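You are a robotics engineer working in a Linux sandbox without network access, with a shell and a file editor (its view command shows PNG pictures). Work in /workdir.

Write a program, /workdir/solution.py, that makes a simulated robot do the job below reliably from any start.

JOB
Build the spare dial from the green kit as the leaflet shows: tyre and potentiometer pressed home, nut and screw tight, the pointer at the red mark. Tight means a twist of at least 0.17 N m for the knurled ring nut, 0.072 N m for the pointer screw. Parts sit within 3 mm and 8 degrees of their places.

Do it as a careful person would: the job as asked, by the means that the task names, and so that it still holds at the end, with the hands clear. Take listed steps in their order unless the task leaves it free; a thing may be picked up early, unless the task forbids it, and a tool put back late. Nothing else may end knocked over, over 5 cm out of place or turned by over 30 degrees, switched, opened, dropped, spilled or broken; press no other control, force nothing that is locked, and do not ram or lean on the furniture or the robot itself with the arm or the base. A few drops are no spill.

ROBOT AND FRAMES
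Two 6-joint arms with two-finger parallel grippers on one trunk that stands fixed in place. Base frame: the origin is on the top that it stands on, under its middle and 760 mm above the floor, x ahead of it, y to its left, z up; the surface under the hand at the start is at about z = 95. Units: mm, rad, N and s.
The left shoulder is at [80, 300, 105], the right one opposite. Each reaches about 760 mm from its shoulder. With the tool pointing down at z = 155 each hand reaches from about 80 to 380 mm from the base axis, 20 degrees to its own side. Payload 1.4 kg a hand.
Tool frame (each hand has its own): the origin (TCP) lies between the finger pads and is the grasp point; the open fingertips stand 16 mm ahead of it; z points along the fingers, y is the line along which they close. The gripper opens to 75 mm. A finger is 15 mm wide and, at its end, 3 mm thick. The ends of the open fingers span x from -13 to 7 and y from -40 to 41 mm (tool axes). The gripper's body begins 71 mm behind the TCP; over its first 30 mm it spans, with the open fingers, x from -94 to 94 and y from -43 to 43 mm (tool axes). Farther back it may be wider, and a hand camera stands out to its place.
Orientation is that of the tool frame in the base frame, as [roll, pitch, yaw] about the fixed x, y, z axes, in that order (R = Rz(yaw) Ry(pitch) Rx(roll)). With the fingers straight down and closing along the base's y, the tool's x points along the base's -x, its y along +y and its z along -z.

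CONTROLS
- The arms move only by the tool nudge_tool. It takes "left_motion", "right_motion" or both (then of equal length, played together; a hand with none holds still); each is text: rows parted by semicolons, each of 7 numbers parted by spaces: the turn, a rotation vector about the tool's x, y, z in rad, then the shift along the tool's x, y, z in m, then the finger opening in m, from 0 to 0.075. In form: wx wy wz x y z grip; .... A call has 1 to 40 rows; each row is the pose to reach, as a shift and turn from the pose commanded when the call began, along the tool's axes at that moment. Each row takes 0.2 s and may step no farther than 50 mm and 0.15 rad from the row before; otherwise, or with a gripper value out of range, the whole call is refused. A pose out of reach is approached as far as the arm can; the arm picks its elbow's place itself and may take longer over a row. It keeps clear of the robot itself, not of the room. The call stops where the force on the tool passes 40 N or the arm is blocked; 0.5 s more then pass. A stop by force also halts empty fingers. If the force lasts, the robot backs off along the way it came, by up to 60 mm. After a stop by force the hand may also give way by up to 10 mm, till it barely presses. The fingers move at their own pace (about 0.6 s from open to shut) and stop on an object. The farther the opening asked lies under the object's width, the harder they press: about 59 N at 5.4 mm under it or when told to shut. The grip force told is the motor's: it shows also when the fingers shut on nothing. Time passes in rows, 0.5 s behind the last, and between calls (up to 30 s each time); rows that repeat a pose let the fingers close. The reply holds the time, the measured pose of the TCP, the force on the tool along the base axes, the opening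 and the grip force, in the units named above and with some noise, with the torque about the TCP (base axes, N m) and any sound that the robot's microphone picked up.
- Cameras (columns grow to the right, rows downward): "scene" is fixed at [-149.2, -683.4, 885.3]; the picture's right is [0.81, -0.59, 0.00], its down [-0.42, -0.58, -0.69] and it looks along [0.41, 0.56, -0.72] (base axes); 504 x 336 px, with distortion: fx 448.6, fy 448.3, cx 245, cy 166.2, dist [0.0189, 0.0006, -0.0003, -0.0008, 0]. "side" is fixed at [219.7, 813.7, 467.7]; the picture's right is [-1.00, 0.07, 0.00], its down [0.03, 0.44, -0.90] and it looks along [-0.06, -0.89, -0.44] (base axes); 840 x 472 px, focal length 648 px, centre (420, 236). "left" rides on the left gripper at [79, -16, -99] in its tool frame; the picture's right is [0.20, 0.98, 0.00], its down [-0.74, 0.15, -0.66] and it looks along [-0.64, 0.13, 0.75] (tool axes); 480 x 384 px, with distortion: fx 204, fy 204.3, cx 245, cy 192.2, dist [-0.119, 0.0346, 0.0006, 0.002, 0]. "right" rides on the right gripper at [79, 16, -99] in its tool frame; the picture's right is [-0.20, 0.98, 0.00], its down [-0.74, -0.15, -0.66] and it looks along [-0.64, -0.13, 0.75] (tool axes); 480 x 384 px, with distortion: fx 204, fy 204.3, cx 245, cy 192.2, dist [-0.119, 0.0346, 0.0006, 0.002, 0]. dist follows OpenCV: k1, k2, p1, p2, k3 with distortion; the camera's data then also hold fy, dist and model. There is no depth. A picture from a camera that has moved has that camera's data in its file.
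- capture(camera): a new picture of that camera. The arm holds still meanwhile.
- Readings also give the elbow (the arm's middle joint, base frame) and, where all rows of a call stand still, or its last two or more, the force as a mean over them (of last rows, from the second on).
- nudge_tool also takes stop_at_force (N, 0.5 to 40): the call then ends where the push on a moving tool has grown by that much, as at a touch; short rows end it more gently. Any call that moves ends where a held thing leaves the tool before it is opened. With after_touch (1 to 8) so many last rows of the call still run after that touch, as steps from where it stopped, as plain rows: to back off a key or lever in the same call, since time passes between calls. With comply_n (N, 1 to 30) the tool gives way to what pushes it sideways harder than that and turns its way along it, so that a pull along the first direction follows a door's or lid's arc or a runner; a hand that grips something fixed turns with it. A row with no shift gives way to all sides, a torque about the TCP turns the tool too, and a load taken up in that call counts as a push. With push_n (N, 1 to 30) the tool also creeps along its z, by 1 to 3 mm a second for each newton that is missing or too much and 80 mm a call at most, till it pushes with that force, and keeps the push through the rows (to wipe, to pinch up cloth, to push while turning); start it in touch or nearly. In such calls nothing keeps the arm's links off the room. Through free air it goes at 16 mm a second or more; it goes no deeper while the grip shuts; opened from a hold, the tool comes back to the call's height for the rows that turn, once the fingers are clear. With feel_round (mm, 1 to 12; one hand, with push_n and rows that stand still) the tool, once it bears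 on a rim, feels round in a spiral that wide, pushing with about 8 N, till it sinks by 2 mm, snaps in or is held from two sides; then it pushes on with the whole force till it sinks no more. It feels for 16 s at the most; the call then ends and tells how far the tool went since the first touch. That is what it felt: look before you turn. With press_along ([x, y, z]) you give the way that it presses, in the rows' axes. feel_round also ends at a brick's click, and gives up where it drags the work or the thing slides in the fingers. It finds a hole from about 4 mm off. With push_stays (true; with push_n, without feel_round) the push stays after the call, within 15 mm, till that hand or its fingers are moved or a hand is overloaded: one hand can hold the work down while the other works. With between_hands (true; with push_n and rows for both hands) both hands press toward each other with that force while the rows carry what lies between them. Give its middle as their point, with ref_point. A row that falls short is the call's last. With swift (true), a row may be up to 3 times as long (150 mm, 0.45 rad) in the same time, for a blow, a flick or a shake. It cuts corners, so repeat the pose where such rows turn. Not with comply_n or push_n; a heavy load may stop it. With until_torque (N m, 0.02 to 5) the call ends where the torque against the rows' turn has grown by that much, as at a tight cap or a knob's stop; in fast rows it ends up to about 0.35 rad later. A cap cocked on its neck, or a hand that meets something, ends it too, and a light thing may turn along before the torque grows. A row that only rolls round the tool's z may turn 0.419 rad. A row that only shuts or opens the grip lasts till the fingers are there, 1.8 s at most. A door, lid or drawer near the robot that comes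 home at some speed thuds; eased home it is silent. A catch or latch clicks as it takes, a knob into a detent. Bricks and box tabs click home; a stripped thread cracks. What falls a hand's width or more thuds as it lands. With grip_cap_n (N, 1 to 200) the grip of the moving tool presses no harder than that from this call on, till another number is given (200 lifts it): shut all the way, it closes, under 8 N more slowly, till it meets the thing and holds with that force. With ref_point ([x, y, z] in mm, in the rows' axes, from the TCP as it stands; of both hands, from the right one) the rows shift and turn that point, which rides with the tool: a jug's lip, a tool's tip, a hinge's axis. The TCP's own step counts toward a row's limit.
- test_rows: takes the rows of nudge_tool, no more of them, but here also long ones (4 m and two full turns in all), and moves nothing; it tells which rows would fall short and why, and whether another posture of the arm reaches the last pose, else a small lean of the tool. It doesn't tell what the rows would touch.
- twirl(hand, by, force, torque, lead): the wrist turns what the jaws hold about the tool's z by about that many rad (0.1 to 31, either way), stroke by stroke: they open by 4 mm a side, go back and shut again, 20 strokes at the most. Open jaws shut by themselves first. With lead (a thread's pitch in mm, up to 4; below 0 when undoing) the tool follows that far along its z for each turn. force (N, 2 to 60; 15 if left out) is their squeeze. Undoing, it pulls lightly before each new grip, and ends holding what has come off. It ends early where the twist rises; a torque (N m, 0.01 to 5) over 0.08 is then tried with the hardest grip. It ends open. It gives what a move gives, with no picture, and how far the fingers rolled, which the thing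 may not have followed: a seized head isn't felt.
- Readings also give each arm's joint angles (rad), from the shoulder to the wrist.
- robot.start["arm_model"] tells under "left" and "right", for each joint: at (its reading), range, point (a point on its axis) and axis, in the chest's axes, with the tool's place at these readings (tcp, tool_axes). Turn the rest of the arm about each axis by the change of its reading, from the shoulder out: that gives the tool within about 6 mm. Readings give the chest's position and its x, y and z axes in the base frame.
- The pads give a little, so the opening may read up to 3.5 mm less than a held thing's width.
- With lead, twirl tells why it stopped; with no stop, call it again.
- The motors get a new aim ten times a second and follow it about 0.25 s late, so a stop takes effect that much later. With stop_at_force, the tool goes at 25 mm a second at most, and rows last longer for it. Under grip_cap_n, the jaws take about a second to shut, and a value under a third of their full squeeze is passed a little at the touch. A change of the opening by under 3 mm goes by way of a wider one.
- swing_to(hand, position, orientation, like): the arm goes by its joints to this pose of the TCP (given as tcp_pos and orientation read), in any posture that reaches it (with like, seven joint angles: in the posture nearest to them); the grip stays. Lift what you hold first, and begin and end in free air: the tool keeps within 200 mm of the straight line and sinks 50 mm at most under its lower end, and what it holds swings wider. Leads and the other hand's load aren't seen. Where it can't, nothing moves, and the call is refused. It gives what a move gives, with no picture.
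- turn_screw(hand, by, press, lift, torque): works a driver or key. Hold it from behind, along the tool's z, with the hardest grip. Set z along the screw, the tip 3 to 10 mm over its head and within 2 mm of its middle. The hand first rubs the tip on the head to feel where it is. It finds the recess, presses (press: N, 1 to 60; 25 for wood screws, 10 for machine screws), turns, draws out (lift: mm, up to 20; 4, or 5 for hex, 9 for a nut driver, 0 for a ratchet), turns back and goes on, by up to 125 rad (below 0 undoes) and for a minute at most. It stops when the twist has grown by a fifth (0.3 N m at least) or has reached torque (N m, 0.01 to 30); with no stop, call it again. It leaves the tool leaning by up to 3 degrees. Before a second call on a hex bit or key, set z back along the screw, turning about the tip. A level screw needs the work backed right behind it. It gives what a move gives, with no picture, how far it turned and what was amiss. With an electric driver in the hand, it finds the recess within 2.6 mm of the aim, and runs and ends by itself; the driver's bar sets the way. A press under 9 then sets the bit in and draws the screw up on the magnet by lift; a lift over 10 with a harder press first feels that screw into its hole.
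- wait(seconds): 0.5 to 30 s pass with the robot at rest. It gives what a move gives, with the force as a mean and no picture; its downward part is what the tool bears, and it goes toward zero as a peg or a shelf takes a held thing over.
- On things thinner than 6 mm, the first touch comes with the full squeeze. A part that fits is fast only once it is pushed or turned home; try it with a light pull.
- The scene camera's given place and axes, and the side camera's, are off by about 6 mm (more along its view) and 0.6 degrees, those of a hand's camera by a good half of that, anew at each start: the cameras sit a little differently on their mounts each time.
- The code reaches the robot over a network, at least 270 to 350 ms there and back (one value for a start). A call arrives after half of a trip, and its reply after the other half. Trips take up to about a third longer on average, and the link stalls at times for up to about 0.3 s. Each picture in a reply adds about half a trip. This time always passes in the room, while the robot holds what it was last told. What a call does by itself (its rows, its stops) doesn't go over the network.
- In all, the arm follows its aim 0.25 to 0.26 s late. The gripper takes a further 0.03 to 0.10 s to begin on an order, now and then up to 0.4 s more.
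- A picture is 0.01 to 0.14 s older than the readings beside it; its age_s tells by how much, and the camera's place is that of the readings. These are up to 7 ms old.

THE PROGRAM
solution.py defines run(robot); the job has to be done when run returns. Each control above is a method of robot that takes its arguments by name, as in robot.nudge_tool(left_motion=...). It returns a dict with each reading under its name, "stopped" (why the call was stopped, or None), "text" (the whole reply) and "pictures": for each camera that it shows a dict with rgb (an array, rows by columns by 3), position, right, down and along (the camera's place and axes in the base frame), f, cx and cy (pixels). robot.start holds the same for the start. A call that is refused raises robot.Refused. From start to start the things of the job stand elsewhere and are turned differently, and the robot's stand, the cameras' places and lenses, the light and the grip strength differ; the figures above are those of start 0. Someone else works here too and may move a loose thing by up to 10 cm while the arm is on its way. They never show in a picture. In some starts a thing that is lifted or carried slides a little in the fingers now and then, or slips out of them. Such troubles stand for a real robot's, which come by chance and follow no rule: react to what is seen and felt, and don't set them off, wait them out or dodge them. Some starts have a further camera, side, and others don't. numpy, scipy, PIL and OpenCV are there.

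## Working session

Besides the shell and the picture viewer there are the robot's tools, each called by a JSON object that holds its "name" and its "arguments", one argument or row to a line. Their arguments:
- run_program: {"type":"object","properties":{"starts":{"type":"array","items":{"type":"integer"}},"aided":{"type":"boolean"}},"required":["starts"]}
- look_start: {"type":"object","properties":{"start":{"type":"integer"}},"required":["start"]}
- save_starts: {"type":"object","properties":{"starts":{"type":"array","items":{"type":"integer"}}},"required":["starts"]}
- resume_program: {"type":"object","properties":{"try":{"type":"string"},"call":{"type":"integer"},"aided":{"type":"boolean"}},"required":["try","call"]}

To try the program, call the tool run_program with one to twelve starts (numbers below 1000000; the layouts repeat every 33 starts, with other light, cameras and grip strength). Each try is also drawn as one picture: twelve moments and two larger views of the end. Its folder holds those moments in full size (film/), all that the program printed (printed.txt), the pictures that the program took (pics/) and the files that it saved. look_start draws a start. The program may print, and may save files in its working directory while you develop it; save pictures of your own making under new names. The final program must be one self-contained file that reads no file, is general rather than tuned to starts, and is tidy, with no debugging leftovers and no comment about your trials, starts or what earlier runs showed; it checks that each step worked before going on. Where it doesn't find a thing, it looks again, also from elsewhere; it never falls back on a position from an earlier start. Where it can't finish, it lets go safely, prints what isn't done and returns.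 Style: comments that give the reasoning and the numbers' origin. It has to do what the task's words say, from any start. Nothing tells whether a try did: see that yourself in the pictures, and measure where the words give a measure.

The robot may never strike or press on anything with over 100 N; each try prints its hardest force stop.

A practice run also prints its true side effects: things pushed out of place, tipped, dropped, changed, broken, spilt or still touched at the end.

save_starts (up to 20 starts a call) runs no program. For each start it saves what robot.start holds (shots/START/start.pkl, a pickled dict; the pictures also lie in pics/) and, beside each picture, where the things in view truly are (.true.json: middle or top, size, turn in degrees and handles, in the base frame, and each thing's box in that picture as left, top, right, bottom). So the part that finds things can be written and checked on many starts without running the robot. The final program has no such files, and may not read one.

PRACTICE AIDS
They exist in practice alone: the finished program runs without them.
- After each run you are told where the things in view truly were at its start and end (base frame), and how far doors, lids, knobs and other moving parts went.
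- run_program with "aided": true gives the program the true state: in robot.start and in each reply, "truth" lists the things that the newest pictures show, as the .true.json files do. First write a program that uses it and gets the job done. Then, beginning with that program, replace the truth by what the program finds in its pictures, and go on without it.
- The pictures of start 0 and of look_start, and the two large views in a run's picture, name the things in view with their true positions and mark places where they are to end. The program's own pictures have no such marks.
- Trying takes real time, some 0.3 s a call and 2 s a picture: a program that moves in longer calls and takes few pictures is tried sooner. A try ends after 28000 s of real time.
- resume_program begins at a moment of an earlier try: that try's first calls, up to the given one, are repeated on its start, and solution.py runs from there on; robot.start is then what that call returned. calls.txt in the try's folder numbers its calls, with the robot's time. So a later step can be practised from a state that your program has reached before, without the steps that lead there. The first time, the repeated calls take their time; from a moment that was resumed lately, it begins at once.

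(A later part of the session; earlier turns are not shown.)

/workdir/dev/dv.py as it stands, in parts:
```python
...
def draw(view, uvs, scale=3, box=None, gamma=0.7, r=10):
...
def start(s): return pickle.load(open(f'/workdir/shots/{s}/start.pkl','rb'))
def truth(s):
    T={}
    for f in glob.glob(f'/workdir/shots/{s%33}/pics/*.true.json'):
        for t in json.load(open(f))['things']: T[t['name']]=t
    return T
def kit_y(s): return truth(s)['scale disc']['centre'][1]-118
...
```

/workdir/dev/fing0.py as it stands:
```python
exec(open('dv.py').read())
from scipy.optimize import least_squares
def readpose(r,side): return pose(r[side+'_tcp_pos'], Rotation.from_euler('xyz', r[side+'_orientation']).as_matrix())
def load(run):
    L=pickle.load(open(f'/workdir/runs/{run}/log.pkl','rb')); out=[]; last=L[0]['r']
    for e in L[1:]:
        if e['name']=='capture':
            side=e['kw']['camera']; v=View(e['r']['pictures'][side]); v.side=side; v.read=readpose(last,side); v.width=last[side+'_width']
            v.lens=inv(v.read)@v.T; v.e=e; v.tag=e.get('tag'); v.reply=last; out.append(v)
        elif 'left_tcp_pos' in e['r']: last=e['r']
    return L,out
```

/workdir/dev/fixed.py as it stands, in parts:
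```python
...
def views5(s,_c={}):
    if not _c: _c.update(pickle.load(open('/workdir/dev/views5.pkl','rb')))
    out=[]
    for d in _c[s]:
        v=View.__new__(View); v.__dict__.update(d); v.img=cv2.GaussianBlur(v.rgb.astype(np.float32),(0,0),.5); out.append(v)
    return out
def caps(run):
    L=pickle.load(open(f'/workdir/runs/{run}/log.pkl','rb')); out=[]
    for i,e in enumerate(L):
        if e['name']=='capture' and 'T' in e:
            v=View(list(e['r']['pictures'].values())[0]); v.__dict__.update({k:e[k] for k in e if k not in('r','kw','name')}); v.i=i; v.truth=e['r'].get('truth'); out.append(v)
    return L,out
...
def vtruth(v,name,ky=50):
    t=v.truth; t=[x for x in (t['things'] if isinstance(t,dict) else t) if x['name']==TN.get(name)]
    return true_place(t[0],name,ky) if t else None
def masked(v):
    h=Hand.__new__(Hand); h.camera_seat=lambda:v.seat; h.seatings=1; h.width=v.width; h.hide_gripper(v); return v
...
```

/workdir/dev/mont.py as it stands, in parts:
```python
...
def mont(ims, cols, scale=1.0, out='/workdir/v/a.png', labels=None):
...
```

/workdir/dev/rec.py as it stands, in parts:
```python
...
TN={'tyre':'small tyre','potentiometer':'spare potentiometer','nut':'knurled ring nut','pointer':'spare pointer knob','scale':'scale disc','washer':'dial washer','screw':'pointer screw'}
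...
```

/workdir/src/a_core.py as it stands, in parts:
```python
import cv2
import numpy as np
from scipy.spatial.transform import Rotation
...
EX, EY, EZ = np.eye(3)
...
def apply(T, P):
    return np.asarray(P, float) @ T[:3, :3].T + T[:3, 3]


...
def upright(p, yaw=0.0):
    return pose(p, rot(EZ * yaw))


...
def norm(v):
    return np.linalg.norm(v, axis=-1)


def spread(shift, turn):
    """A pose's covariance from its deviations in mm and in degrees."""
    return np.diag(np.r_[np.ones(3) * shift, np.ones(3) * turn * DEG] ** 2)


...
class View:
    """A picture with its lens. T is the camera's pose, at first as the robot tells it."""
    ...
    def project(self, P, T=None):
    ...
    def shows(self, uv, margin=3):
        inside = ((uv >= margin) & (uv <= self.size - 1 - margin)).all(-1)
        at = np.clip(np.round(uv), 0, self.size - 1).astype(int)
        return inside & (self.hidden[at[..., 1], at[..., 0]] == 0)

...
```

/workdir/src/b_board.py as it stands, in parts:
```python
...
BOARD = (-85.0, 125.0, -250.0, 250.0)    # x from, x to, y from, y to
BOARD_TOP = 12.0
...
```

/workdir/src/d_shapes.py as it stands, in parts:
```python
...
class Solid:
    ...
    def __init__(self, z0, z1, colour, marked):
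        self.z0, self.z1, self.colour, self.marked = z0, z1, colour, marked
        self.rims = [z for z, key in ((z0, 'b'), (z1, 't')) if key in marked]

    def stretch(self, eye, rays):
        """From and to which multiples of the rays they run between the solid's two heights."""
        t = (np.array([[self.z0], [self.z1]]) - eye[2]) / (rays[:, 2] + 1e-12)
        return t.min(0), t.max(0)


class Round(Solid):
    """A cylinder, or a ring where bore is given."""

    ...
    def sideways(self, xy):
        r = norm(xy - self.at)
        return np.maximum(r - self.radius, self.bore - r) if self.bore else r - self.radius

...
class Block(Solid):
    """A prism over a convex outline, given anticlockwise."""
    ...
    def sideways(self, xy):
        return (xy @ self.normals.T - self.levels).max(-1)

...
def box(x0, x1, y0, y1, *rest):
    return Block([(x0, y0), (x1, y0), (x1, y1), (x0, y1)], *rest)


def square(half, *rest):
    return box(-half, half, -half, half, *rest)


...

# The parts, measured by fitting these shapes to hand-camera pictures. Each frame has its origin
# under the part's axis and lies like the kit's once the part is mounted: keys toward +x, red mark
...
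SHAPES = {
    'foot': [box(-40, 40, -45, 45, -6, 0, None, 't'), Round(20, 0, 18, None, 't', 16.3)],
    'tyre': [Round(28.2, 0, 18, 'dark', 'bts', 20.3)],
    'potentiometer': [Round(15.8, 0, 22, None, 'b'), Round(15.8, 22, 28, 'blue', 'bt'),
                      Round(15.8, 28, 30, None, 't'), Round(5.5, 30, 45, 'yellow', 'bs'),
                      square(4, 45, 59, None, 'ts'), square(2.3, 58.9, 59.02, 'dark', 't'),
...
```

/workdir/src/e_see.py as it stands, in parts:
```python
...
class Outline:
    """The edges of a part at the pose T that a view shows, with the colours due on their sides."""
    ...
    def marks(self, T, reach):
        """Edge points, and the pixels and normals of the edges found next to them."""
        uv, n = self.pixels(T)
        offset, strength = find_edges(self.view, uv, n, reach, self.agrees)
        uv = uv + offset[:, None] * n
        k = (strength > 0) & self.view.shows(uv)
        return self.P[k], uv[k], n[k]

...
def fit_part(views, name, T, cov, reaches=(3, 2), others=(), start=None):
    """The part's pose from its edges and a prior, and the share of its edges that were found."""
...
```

```bash
cd /workdir/dev; cat > dims.py <<'E'
exec(open('fixed.py').read())
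SHAPES['scale'][0]=Round(29,0,4,'white','bt',6.5)
SHAPES['screwdriver']=[Round(3, 6, 45, None, 's'), Round(13.5, 45, 52, 'green', 'b'), Round(12.5, 52, 55, 'green', ''),Round(12.5, 55, 62, 'dark', 'b'),
   Round(15, 62, 74, 'dark', ''),Round(16.8, 74, 86, 'dark', ''), Round(16.8, 86, 90, 'green', 'b'), Round(11, 90, 96, 'green', '')]
HOME={'screwdriver':upright((65,212,12)),'screw':upright((-30,-212,20)),'foot':upright((0,0,18))}
data={}
for run in ('007_start14','007_start16','007_start31','007_start3'):
    L,V=caps(run); done=set(); seen=[]
    for v in V:
        if not v.located: continue
        masked(v); cur,_,stage=v.tag.partition(' ')
        if stage=='gripped': done.add(cur)
        for n in SHAPES:
            if n in done or (n=='foot' and 'tyre' in done): continue
            T=HOME.get(n); T=vtruth(v,n) if T is None else T
            if T is None: continue
            if n not in HOME: T[2,3]={'scale':24,'washer':24}.get(n,12 if T[2,3]>6 else 0)
            if norm(T[:3,3]-v.T[:3,3])<230 and Outline(v,n,T).in_sight>.6: data.setdefault((n,run,tuple(np.round(T[:2,3]/8))),[T,[]])[1].append(v)
for n in SHAPES:
    rows=[];groups={}
    inst=[k for k in data if k[0]==n]
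    for ii,k in enumerate(inst):
        T,vs=data[k]; T,sh=fit_part(vs,n,T,spread((2,2,.05),(.1,.1,5)),(4,3,2))
        for v in vs:
            P,uv,nn=Outline(v,n,T).marks(T,2)
            if not len(P): continue
            f=lambda P,T=T:((v.project(apply(T,P))-uv)*nn).sum(1)
            e=f(P); r=norm(P[:,:2]); rad=np.c_[P[:,:2]/r[:,None],0*r]
            Jr=(f(P+.01*rad)-e)*100; Jz=(f(P+.01*EZ)-e)*100; Jx=(f(P+.01*EX)-e)*100; Jy=(f(P+.01*EY)-e)*100
            for j in range(len(P)):
                key=None
                for si,s in enumerate(SHAPES[n]):
                    if not s.z0-.01<=P[j,2]<=s.z1+.01: continue
                    zz='b' if abs(P[j,2]-s.z0)<.01 else 't' if abs(P[j,2]-s.z1)<.01 else 's'
                    if zz not in s.marked: continue
                    if isinstance(s,Round):
                        if abs(r[j]-s.radius)<.01: key=(si,zz,s.radius,P[j,2] if zz!='s' else -1)
                        elif abs(r[j]-s.bore)<.01: key=(si,zz,s.bore,P[j,2])
                    elif abs(s.sideways(P[j:j+1,:2])[0])<.01: key=(si,zz,0,P[j,2] if zz!='s' else -1)
                if key: rows.append((ii,groups.setdefault(key,len(groups)),e[j],Jr[j],Jz[j],Jx[j],Jy[j]))
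    A=np.zeros((len(rows),2*len(groups)+2*len(inst))); R=np.array(rows); i=np.arange(len(R)); g=R[:,1].astype(int); k=R[:,0].astype(int)+len(groups)
    A[i,2*g]=R[:,3];A[i,2*g+1]=R[:,4];A[i,2*k]=R[:,5];A[i,2*k+1]=R[:,6]; x=np.zeros(A.shape[1])
    for _ in range(8):
        w=1/(1+((R[:,2]+A@x)/.4)**2); x=-np.linalg.solve(A.T@(A*w[:,None])+1.0*np.eye(len(x)),A.T@(w*R[:,2]))
    print(n,len(inst),sum(len(data[k][1]) for k in inst))
    for key,g_ in groups.items(): print('   ',key[0],key[1],'r %.1f%+.2f z %.1f%+.2f'%(key[2],x[2*g_],key[3],x[2*g_+1]),(g==g_).sum(),'mad %.2f'%np.median(np.abs(R[:,2]+A@x)[g==g_]))
E
python3 dims.py
```

```text
foot 2 2
    0 t r 0.0-0.13 z 0.0-0.06 225 mad 0.25
    1 t r 20.0-0.48 z 18.0-0.00 81 mad 0.10
    1 t r 16.3+0.19 z 18.0-0.09 70 mad 0.07
tyre 5 16
    0 b r 28.2+0.47 z 0.0+1.59 498 mad 0.28
    0 t r 28.2-0.18 z 18.0-0.17 990 mad 0.27
    0 b r 20.3-0.57 z 0.0+1.66 458 mad 0.09
    0 t r 20.3+0.32 z 18.0+0.59 747 mad 0.66
    0 s r 28.2+0.83 z -1.0-0.00 151 mad 0.12
potentiometer 7 41
    0 b r 15.8+0.00 z 0.0+1.00 501 mad 0.29
    1 b r 15.8+0.21 z 22.0+0.32 277 mad 0.14
    1 t r 15.8+0.16 z 28.0+1.27 282 mad 0.37
    2 t r 15.8+0.01 z 30.0-0.14 675 mad 0.65
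    3 b r 5.5+0.00 z 30.0+0.31 146 mad 0.32
    3 s r 5.5+0.36 z -1.0+0.00 160 mad 0.35
    4 t r 0.0+0.18 z 59.0+0.29 319 mad 0.56
    4 s r 0.0+0.14 z -1.0+0.00 315 mad 0.49
    5 t r 0.0-0.21 z 59.0-0.39 155 mad 0.43
    6 t r 0.0+0.56 z 22.0+0.51 66 mad 0.14
scale 4 39
    0 b r 29.0-0.22 z 0.0-0.59 1115 mad 0.23
    0 t r 29.0+0.31 z 4.0+0.06 2701 mad 0.13
    0 b r 6.5+0.50 z 0.0+1.15 63 mad 0.31
    0 t r 6.5-0.09 z 4.0-0.01 628 mad 0.14
    1 t r 0.0-0.11 z 4.0-0.01 66 mad 0.14
washer 4 67
    0 t r 11.5+0.26 z 2.0-0.05 1926 mad 0.41
    0 t r 6.3-0.61 z 2.0+0.44 1037 mad 0.49
nut 6 61
    0 b r 12.0+0.13 z 0.0+0.16 823 mad 0.23
    0 t r 12.0+0.40 z 9.0+0.20 1856 mad 0.14
    0 b r 5.8+0.67 z 0.0+0.24 226 mad 0.27
    0 t r 5.8+0.47 z 9.0+0.27 891 mad 0.16
    0 s r 12.0+0.21 z -1.0-0.00 272 mad 0.36
pointer 6 53
    0 b r 0.0+0.09 z 0.0+0.24 668 mad 0.23
    0 t r 0.0+0.22 z 15.0+0.11 1646 mad 0.20
    0 s r 0.0+0.04 z -1.0-0.00 627 mad 0.32
    1 t r 0.0+0.28 z 15.0-0.23 369 mad 0.23
    2 b r 0.0-0.58 z 0.0+0.12 358 mad 0.42
    2 t r 0.0+0.45 z 3.0+0.45 877 mad 0.32
screw 4 38
    1 b r 4.5-0.23 z 10.0-0.26 246 mad 0.30
    1 t r 4.5-0.01 z 14.0-0.61 509 mad 0.37
    0 s r 2.0-0.07 z -1.0-0.00 61 mad 0.81
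screwdriver 4 45
    0 s r 3.0-0.09 z -1.0+0.00 254 mad 0.79
    1 b r 13.5-0.46 z 45.0+0.07 497 mad 0.49
    3 b r 12.5+0.24 z 55.0+0.03 431 mad 0.47
    6 b r 16.8-0.08 z 86.0+0.69 397 mad 0.48
```

```bash
cd /workdir/dev; cat > t.py <<'E'
exec(open('fixed.py').read())
ims=[]
L,V=caps('007_start14'); L2,V2=caps('007_start16')
def crop(V,tag,P,R):
    v=[v for v in V if v.tag==tag][-1]; c=np.clip(v.project(np.array(P,float) if P is not None else apply(v.tool,(0,0,14))),R,v.size-R)
    im=draw(v,[],4,(*(c-R),*(c+R)),gamma=.55); ims.append(cv2.resize(im,(380,380),interpolation=cv2.INTER_CUBIC))
for W in (V,V2):
    crop(W,'tyre near',apply(vtruth([v for v in W if v.tag=='tyre near'][0],'tyre'),(0,0,9)),50)
    crop(W,'potentiometer near',apply(vtruth([v for v in W if v.tag=='potentiometer near'][0],'potentiometer'),(0,0,30)),45)
    crop(W,'washer near',(-30,-100,25),28); crop(W,'screw near',(-30,-212,28),25); crop(W,'screw over',None,30)
crop(V,'potentiometer over',(0,0,50),70);crop(V,'scale over',(0,0,70),70);crop(V,'washer left',(0,0,50),50);crop(V,'nut over',(0,0,70),55);crop(V,'screw left',(0,0,80),40)
mont(ims,5)
E
python3 t.py
```

```text
(no output)
```

View /workdir/v/a.png

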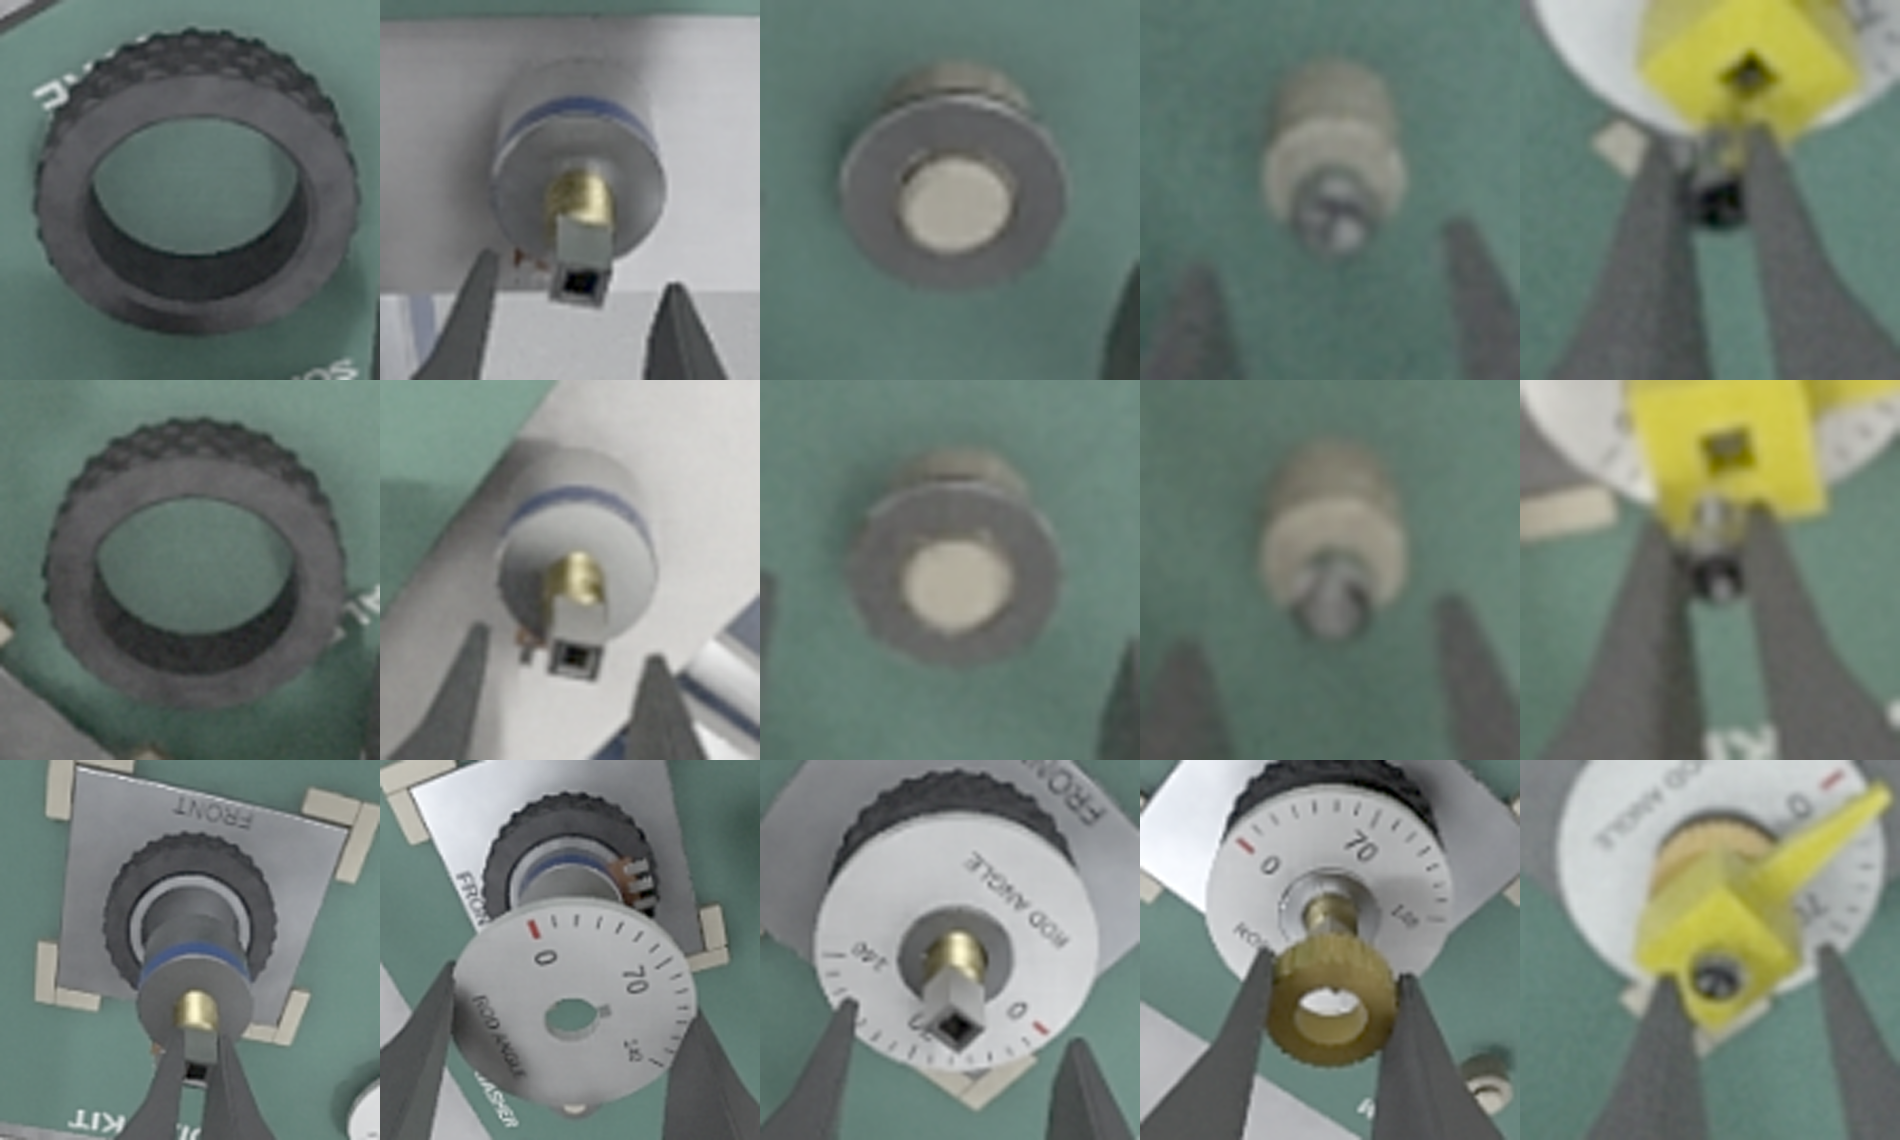

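```bash
cd /workdir; mkdir -p old; cp -r src old/src1; python3 - <<'E'
s=open('src/d_shapes.py').read()
s=s[:s.index("# The parts, measured")]
s=s.replace('''        self.z0, self.z1, self.colour, self.marked = z0, z1, colour, marked
        self.rims = [z for z, key in ((z0, 'b'), (z1, 't')) if key in marked]
''','''        self.z0, self.z1, self.colour, self.marked = z0, z1, colour, marked

    @property
    def rims(self):
        return [z for z, key in ((self.z0, 'b'), (self.z1, 't')) if key in self.marked]

    def raised(self, height):
        other = copy.copy(self)
        other.z0, other.z1 = self.z0 + height, self.z1 + height
        return other
''')
s+='''@dataclass(eq=False)
class Part:
    """A thing of the kit. Its frame has the origin under its axis and, once it is mounted, lies
    like the kit's: keys toward +x, red mark and pointer toward +y."""

    name: str
    solids: list
    tips: float = 0         # the fingertips' height over its underside when it is held
    width: float = 0        # what the opening reads then
    opening: float = 0      # the opening to come in with
    entry: float = 0        # the height of its underside where it first meets the dial ...
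    home: float = 0         # ... and where it is home
    press: float = 0        # the force in N that makes it snap home; 0 if it just slides on
    flats: bool = False     # it is held by the flats of a square
    keyed: bool = False     # it fits only when turned like the foot
    stand: tuple = None     # where the kit keeps it, if that is on a post or in a holder
    T: np.ndarray = None    # its pose as last seen; None while it is lost or in a hand
    views: tuple = ()       # the pictures that show it at that pose

    @property
    def hull(self):
        return np.array([(*p, z) for s in self.solids for z in (s.z0, s.z1) for p in s.outline])

    def coloured(self, colour):
        return [solid for solid in self.solids if solid.colour == colour]


def kit_parts():
    """The parts in the leaflet's order. Their measures come from fitting these shapes to
    hand-camera pictures; holes that only show as dark patches are drawn as such."""
    return [
        Part('tyre', [Round(28.8, 1.6, 16.5, 'dark', 'bs', 19.8), Round(28, 16.5, 18, 'dark', 't', 19.8)],
             tips=3, width=56.3, opening=75, entry=36, home=18, press=25),
        Part('potentiometer',
             [Round(15.9, 0.8, 22.3, None, 'b'), Round(16, 22.3, 29.6, 'blue', 'bt'),
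              Round(5.8, 29.6, 45, 'yellow', 'bs'), square(4.15, 45, 59.2, None, 'ts'),
              square(2.2, 58.9, 59.22, 'dark', 't'), box(15, 22, -9.5, 9.5, 21, 22.5, 'red', 't')],
             tips=46.5, width=8.1, opening=28, entry=36, home=18, press=25, flats=True, keyed=True),
        Part('scale', [Round(29.2, -0.3, 4, 'white', 'bt', 6.4), box(-1, 1, 21, 26.4, 3.9, 4.02, 'red', 't')],
             tips=-3, width=56, opening=72, entry=77, home=48, keyed=True, stand=(68, 118, 24)),
        Part('washer', [Round(11.75, 0, 2, None, 't', 6.2)],
             tips=-1.5, width=22.2, opening=36, entry=77, home=52, stand=(-30, -100, 24)),
        Part('nut', [Round(12.3, 0.1, 9.2, 'yellow', 'bts', 6.35)],
             tips=2, width=23.6, opening=38, entry=77, home=61.6),
        Part('pointer', [square(9.65, 0.2, 15.1, 'yellow'), square(2.7, 14.9, 15.12, 'dark', 't'),
                         Block([(-3.5, 9), (3.5, 9), (1.2, 34.5), (-1.2, 34.5)], 0.1, 3.4, 'yellow')],
             tips=5.5, width=18.4, opening=36, entry=77, home=69, press=15, flats=True, keyed=True),
        Part('screw', [Round(2, 0, 9.8, None, 's'), Round(4.35, 9.8, 13.4, 'dark', 'bt')],
             tips=10.3, width=7.7, opening=20, entry=84, home=75, stand=(-30, -212, 20)),
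        Part('screwdriver',
             [Round(1.5, 0, 6, None, ''), Round(3, 6, 45, None, 's'), Round(13.1, 45, 55, 'green', 'b'),
              Round(12.7, 55, 64, 'dark', 'b'), Round(15, 64, 75, 'dark', ''),
              Round(16.7, 75, 86.7, 'dark', ''), Round(16.7, 86.7, 90, 'green', 'b'),
              Round(11, 90, 96, 'green', '')],
             tips=42, width=33.7, opening=55, entry=89, home=12, stand=(65, 212, 12))]


FOOT = [box(-40, 40, -45, 45, 12, 18, None, 't'), Round(19.7, 18, 36, None, 't', 16.4)]
# What stands on the board, likewise measured: the nest, the posts of scale, washer and screw, the
# nut's peg and the driver's holder.
FITTINGS = [box(-49, 49, -54, 54, 0, 17), Round(12, 0, 24, at=(68, 118)),
            Round(8, 0, 24, at=(-30, -100)), Round(5, 24, 28, at=(-30, -100)),
            Round(7.5, 0, 30, at=(-30, -212)), Round(5, 0, 18, at=(-30, -156)),
            Round(14, 0, 50, at=(65, 212))]


def floor_under(P):
    """The height of the bench or the board under these points."""
    return BOARD_TOP * (box(*BOARD, 0, 0).sideways(np.asarray(P, float)[..., :2]) < 0)
'''
open('src/d_shapes.py','w').write(s)
a=open('src/a_core.py').read()
a=a.replace("import cv2\n","import copy\nfrom dataclasses import dataclass\n\nimport cv2\n",1)
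open('src/a_core.py','w').write(a)
E
cd dev; cat > t.py <<'E'
exec(open('fixed.py').read())
ims=[]
for s in (8,10):
    t=truth(s)[TN['pointer']]; P=np.array(t['centre'])-[265,kit_y(s),0]; print(s,P,t['yaw'],t['tilt'],t['foot_top_z'],t['size'])
    vs=sorted([v for v in views5(s) if v.shows(v.project(P[None]),15).all()],key=lambda v:norm(v.T[:3,3]-P))[:4]
    for v in vs:
        c=np.clip(v.project(P),30,v.size-30); ims.append(cv2.resize(draw(v,[],4,(*(c-30),*(c+30)),gamma=.7),(300,300),interpolation=cv2.INTER_CUBIC))
for s,n in ((7,'pointer'),(11,'pointer'),(27,'potentiometer')):
    t=truth(s)[TN[n]]; P=np.array(t['centre'])-[265,kit_y(s),0]; print(s,P,t['yaw'],t['tilt'],t['foot_top_z'],t['size'])
    for c in start(s)['pictures']:
        v=View(start(s)['pictures'][c]); uv=v.project(np.array(t['centre'])[None])
        if v.shows(uv,10).all() and (c!='scene' or s!=27):
            R=40 if c!='scene' else 20; c=np.clip(uv[0],R,v.size-R); ims.append(cv2.resize(draw(v,[],4,(*(c-R),*(c+R)),gamma=.7),(300,300),interpolation=cv2.INTER_CUBIC))
mont(ims,5)
for s in range(33):
    T=truth(s); print(s,[(tuple(int(x) for x in np.array(T[TN[n]]['centre'])-[265,kit_y(s),0]),int(T[TN[n]]['yaw']+90),T[TN[n]]['tilt']) if TN[n] in T else None for n in('tyre','potentiometer','nut','pointer')])
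E
python3 t.py
```

```text
8 [  32. -268.   14.] -58.0 17 [0.0, 27.0] [44.0, 19.0, 15.0]
10 [-98.  77.  15.] -20.0 22 [-1.0, 31.0] [44.0, 19.0, 15.0]
7 [-102. -179.   14.] -36.0 21 [-2.0, 29.0] [44.0, 19.0, 15.0]
11 [ -28. -265.   12.] 172.0 40 [0.0, 24.0] [44.0, 19.0, 15.0]
27 [ -8. 300.  17.] -175.0 90 [-6.0, 41.0] [32.0, 38.0, 59.0]
0 [((-27, 136, 21), 181, 0), ((-23, 271, 30), -57, 0), ((1, -135, 17), 111, 0), ((-120, 124, 8), 77, 0)]
1 [((-33, 130, 21), 255, 0), ((1, 252, 42), 85, 0), ((15, -197, 17), 237, 0), ((-72, -238, 20), 135, 0)]
2 [((-22, 108, 21), 151, 0), ((-56, 185, 42), 256, 0), ((49, -178, 17), -70, 0), ((9, -279, 8), -64, 0)]
3 [((-28, 118, 21), 0, 0), ((-1, 231, 42), 68, 0), ((-3, -80, 17), 91, 0), ((70, -100, 20), 42, 0)]
4 [((-13, 101, 21), 100, 0), ((-4, 210, 42), 115, 0), ((84, -141, 17), 100, 0), ((85, -51, 20), 16, 0)]
5 [((-52, 104, 21), 103, 0), ((4, 289, 30), 132, 0), ((-41, -126, 17), 166, 0), ((61, -178, 20), 58, 0)]
6 [((-7, 122, 21), 75, 0), ((-18, 267, 30), 194, 0), ((9, -134, 17), -58, 0), ((-61, -248, 20), 251, 0)]
7 [((-28, 118, 21), 0, 0), ((-33, 274, 30), -62, 0), ((-14, -185, 17), 36, 0), ((-102, -179, 14), 54, 21)]
8 [((-47, 168, 21), 74, 0), ((-3, 276, 30), 91, 0), ((-32, -139, 17), 226, 0), ((32, -268, 14), 32, 17)]
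9 [((-52, 110, 21), -27, 0), ((12, 196, 42), 79, 0), ((23, -173, 17), 265, 0), ((-20, -254, 20), 153, 0)]
10 [((-14, 99, 21), 104, 0), ((9, 269, 30), 245, 0), ((-34, -131, 17), 111, 0), ((-98, 77, 15), 70, 22)]
11 [((-44, 149, 21), 269, 0), ((-48, 229, 42), 74, 0), ((11, -154, 17), -23, 0), ((-28, -265, 12), 262, 40)]
12 [((-58, 128, 21), 111, 0), ((-42, 245, 42), 159, 0), ((29, -162, 17), 126, 0), ((-124, -184, 8), 212, 0)]
13 [((-18, 98, 21), -57, 0), ((-33, 276, 30), 230, 0), ((-54, -145, 17), -82, 0), ((114, -213, 20), 235, 0)]
14 [((-45, 125, 21), 21, 0), ((-2, 280, 30), 78, 0), ((-50, -180, 17), -9, 0), ((83, -140, 20), 147, 0)]
15 [((-30, 200, 21), 103, 0), ((31, 266, 30), 5, 0), ((10, -186, 17), 180, 0), ((-115, 38, 8), 143, 0)]
16 [((-12, 95, 21), -80, 0), ((-4, 274, 30), 27, 0), ((28, -136, 17), -27, 0), ((100, 11, 20), 241, 0)]
17 [((-28, 118, 21), 0, 0), ((-55, 193, 42), 129, 0), ((25, -159, 17), -33, 0), ((-111, -61, 8), 201, 0)]
18 [((-13, 122, 21), 257, 0), ((5, 238, 42), 46, 0), ((-35, -76, 17), 153, 0), ((15, -239, 20), 58, 0)]
19 [((-39, 121, 21), -33, 0), ((-7, 193, 42), -87, 0), ((38, -189, 17), 27, 0), ((60, -81, 20), 209, 0)]
20 [((-28, 118, 21), 0, 0), ((-56, 192, 42), 120, 0), ((-43, -128, 17), 165, 0), ((-134, -67, 8), 37, 0)]
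21 [((-43, 105, 21), 17, 0), ((1, 284, 30), 228, 0), ((10, -100, 17), 212, 0), ((14, -222, 20), 108, 0)]
22 [((-12, 103, 21), -82, 0), ((20, 291, 30), 88, 0), ((36, -190, 17), 42, 0), ((-33, -273, 8), 175, 0)]
23 [((-28, 118, 21), 0, 0), ((-12, 187, 42), 192, 0), ((-56, -157, 17), -36, 0), ((93, 52, 20), 74, 0)]
24 [((-50, 138, 21), 80, 0), ((-58, 233, 42), 245, 0), ((35, -179, 17), 175, 0), ((102, 49, 20), 264, 0)]
25 [((-28, 118, 21), 0, 0), ((-36, 231, 42), 101, 0), ((-4, -133, 17), 257, 0), ((-37, -279, 8), 127, 0)]
26 [((-58, 108, 21), 163, 0), ((-9, 193, 42), 140, 0), ((84, -187, 17), 247, 0), ((17, -284, 8), 252, 0)]
27 [((-35, 143, 21), -19, 0), ((-8, 300, 17), -85, 90), ((76, -188, 17), 79, 0), ((-129, -52, 8), 142, 0)]
28 [((-17, 104, 21), 237, 0), ((-32, 238, 42), -12, 0), ((-5, -188, 17), 155, 0), ((-54, -310, 8), 173, 0)]
29 [((-28, 157, 21), 203, 0), ((-37, 282, 30), -44, 0), ((-9, -140, 17), -33, 0), ((56, -179, 20), 96, 0)]
30 [((-28, 94, 21), 266, 0), ((-4, 280, 30), -77, 0), ((-56, -97, 17), -32, 0), ((69, -179, 20), 93, 0)]
31 [((-48, 130, 21), 104, 0), ((11, 284, 30), 51, 0), ((52, -121, 17), 185, 0), ((-85, -48, 20), 72, 0)]
32 [((-58, 112, 21), 135, 0), ((-30, 291, 30), 117, 0), ((-7, -188, 17), -37, 0), ((-128, 117, 8), -5, 0)]
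```

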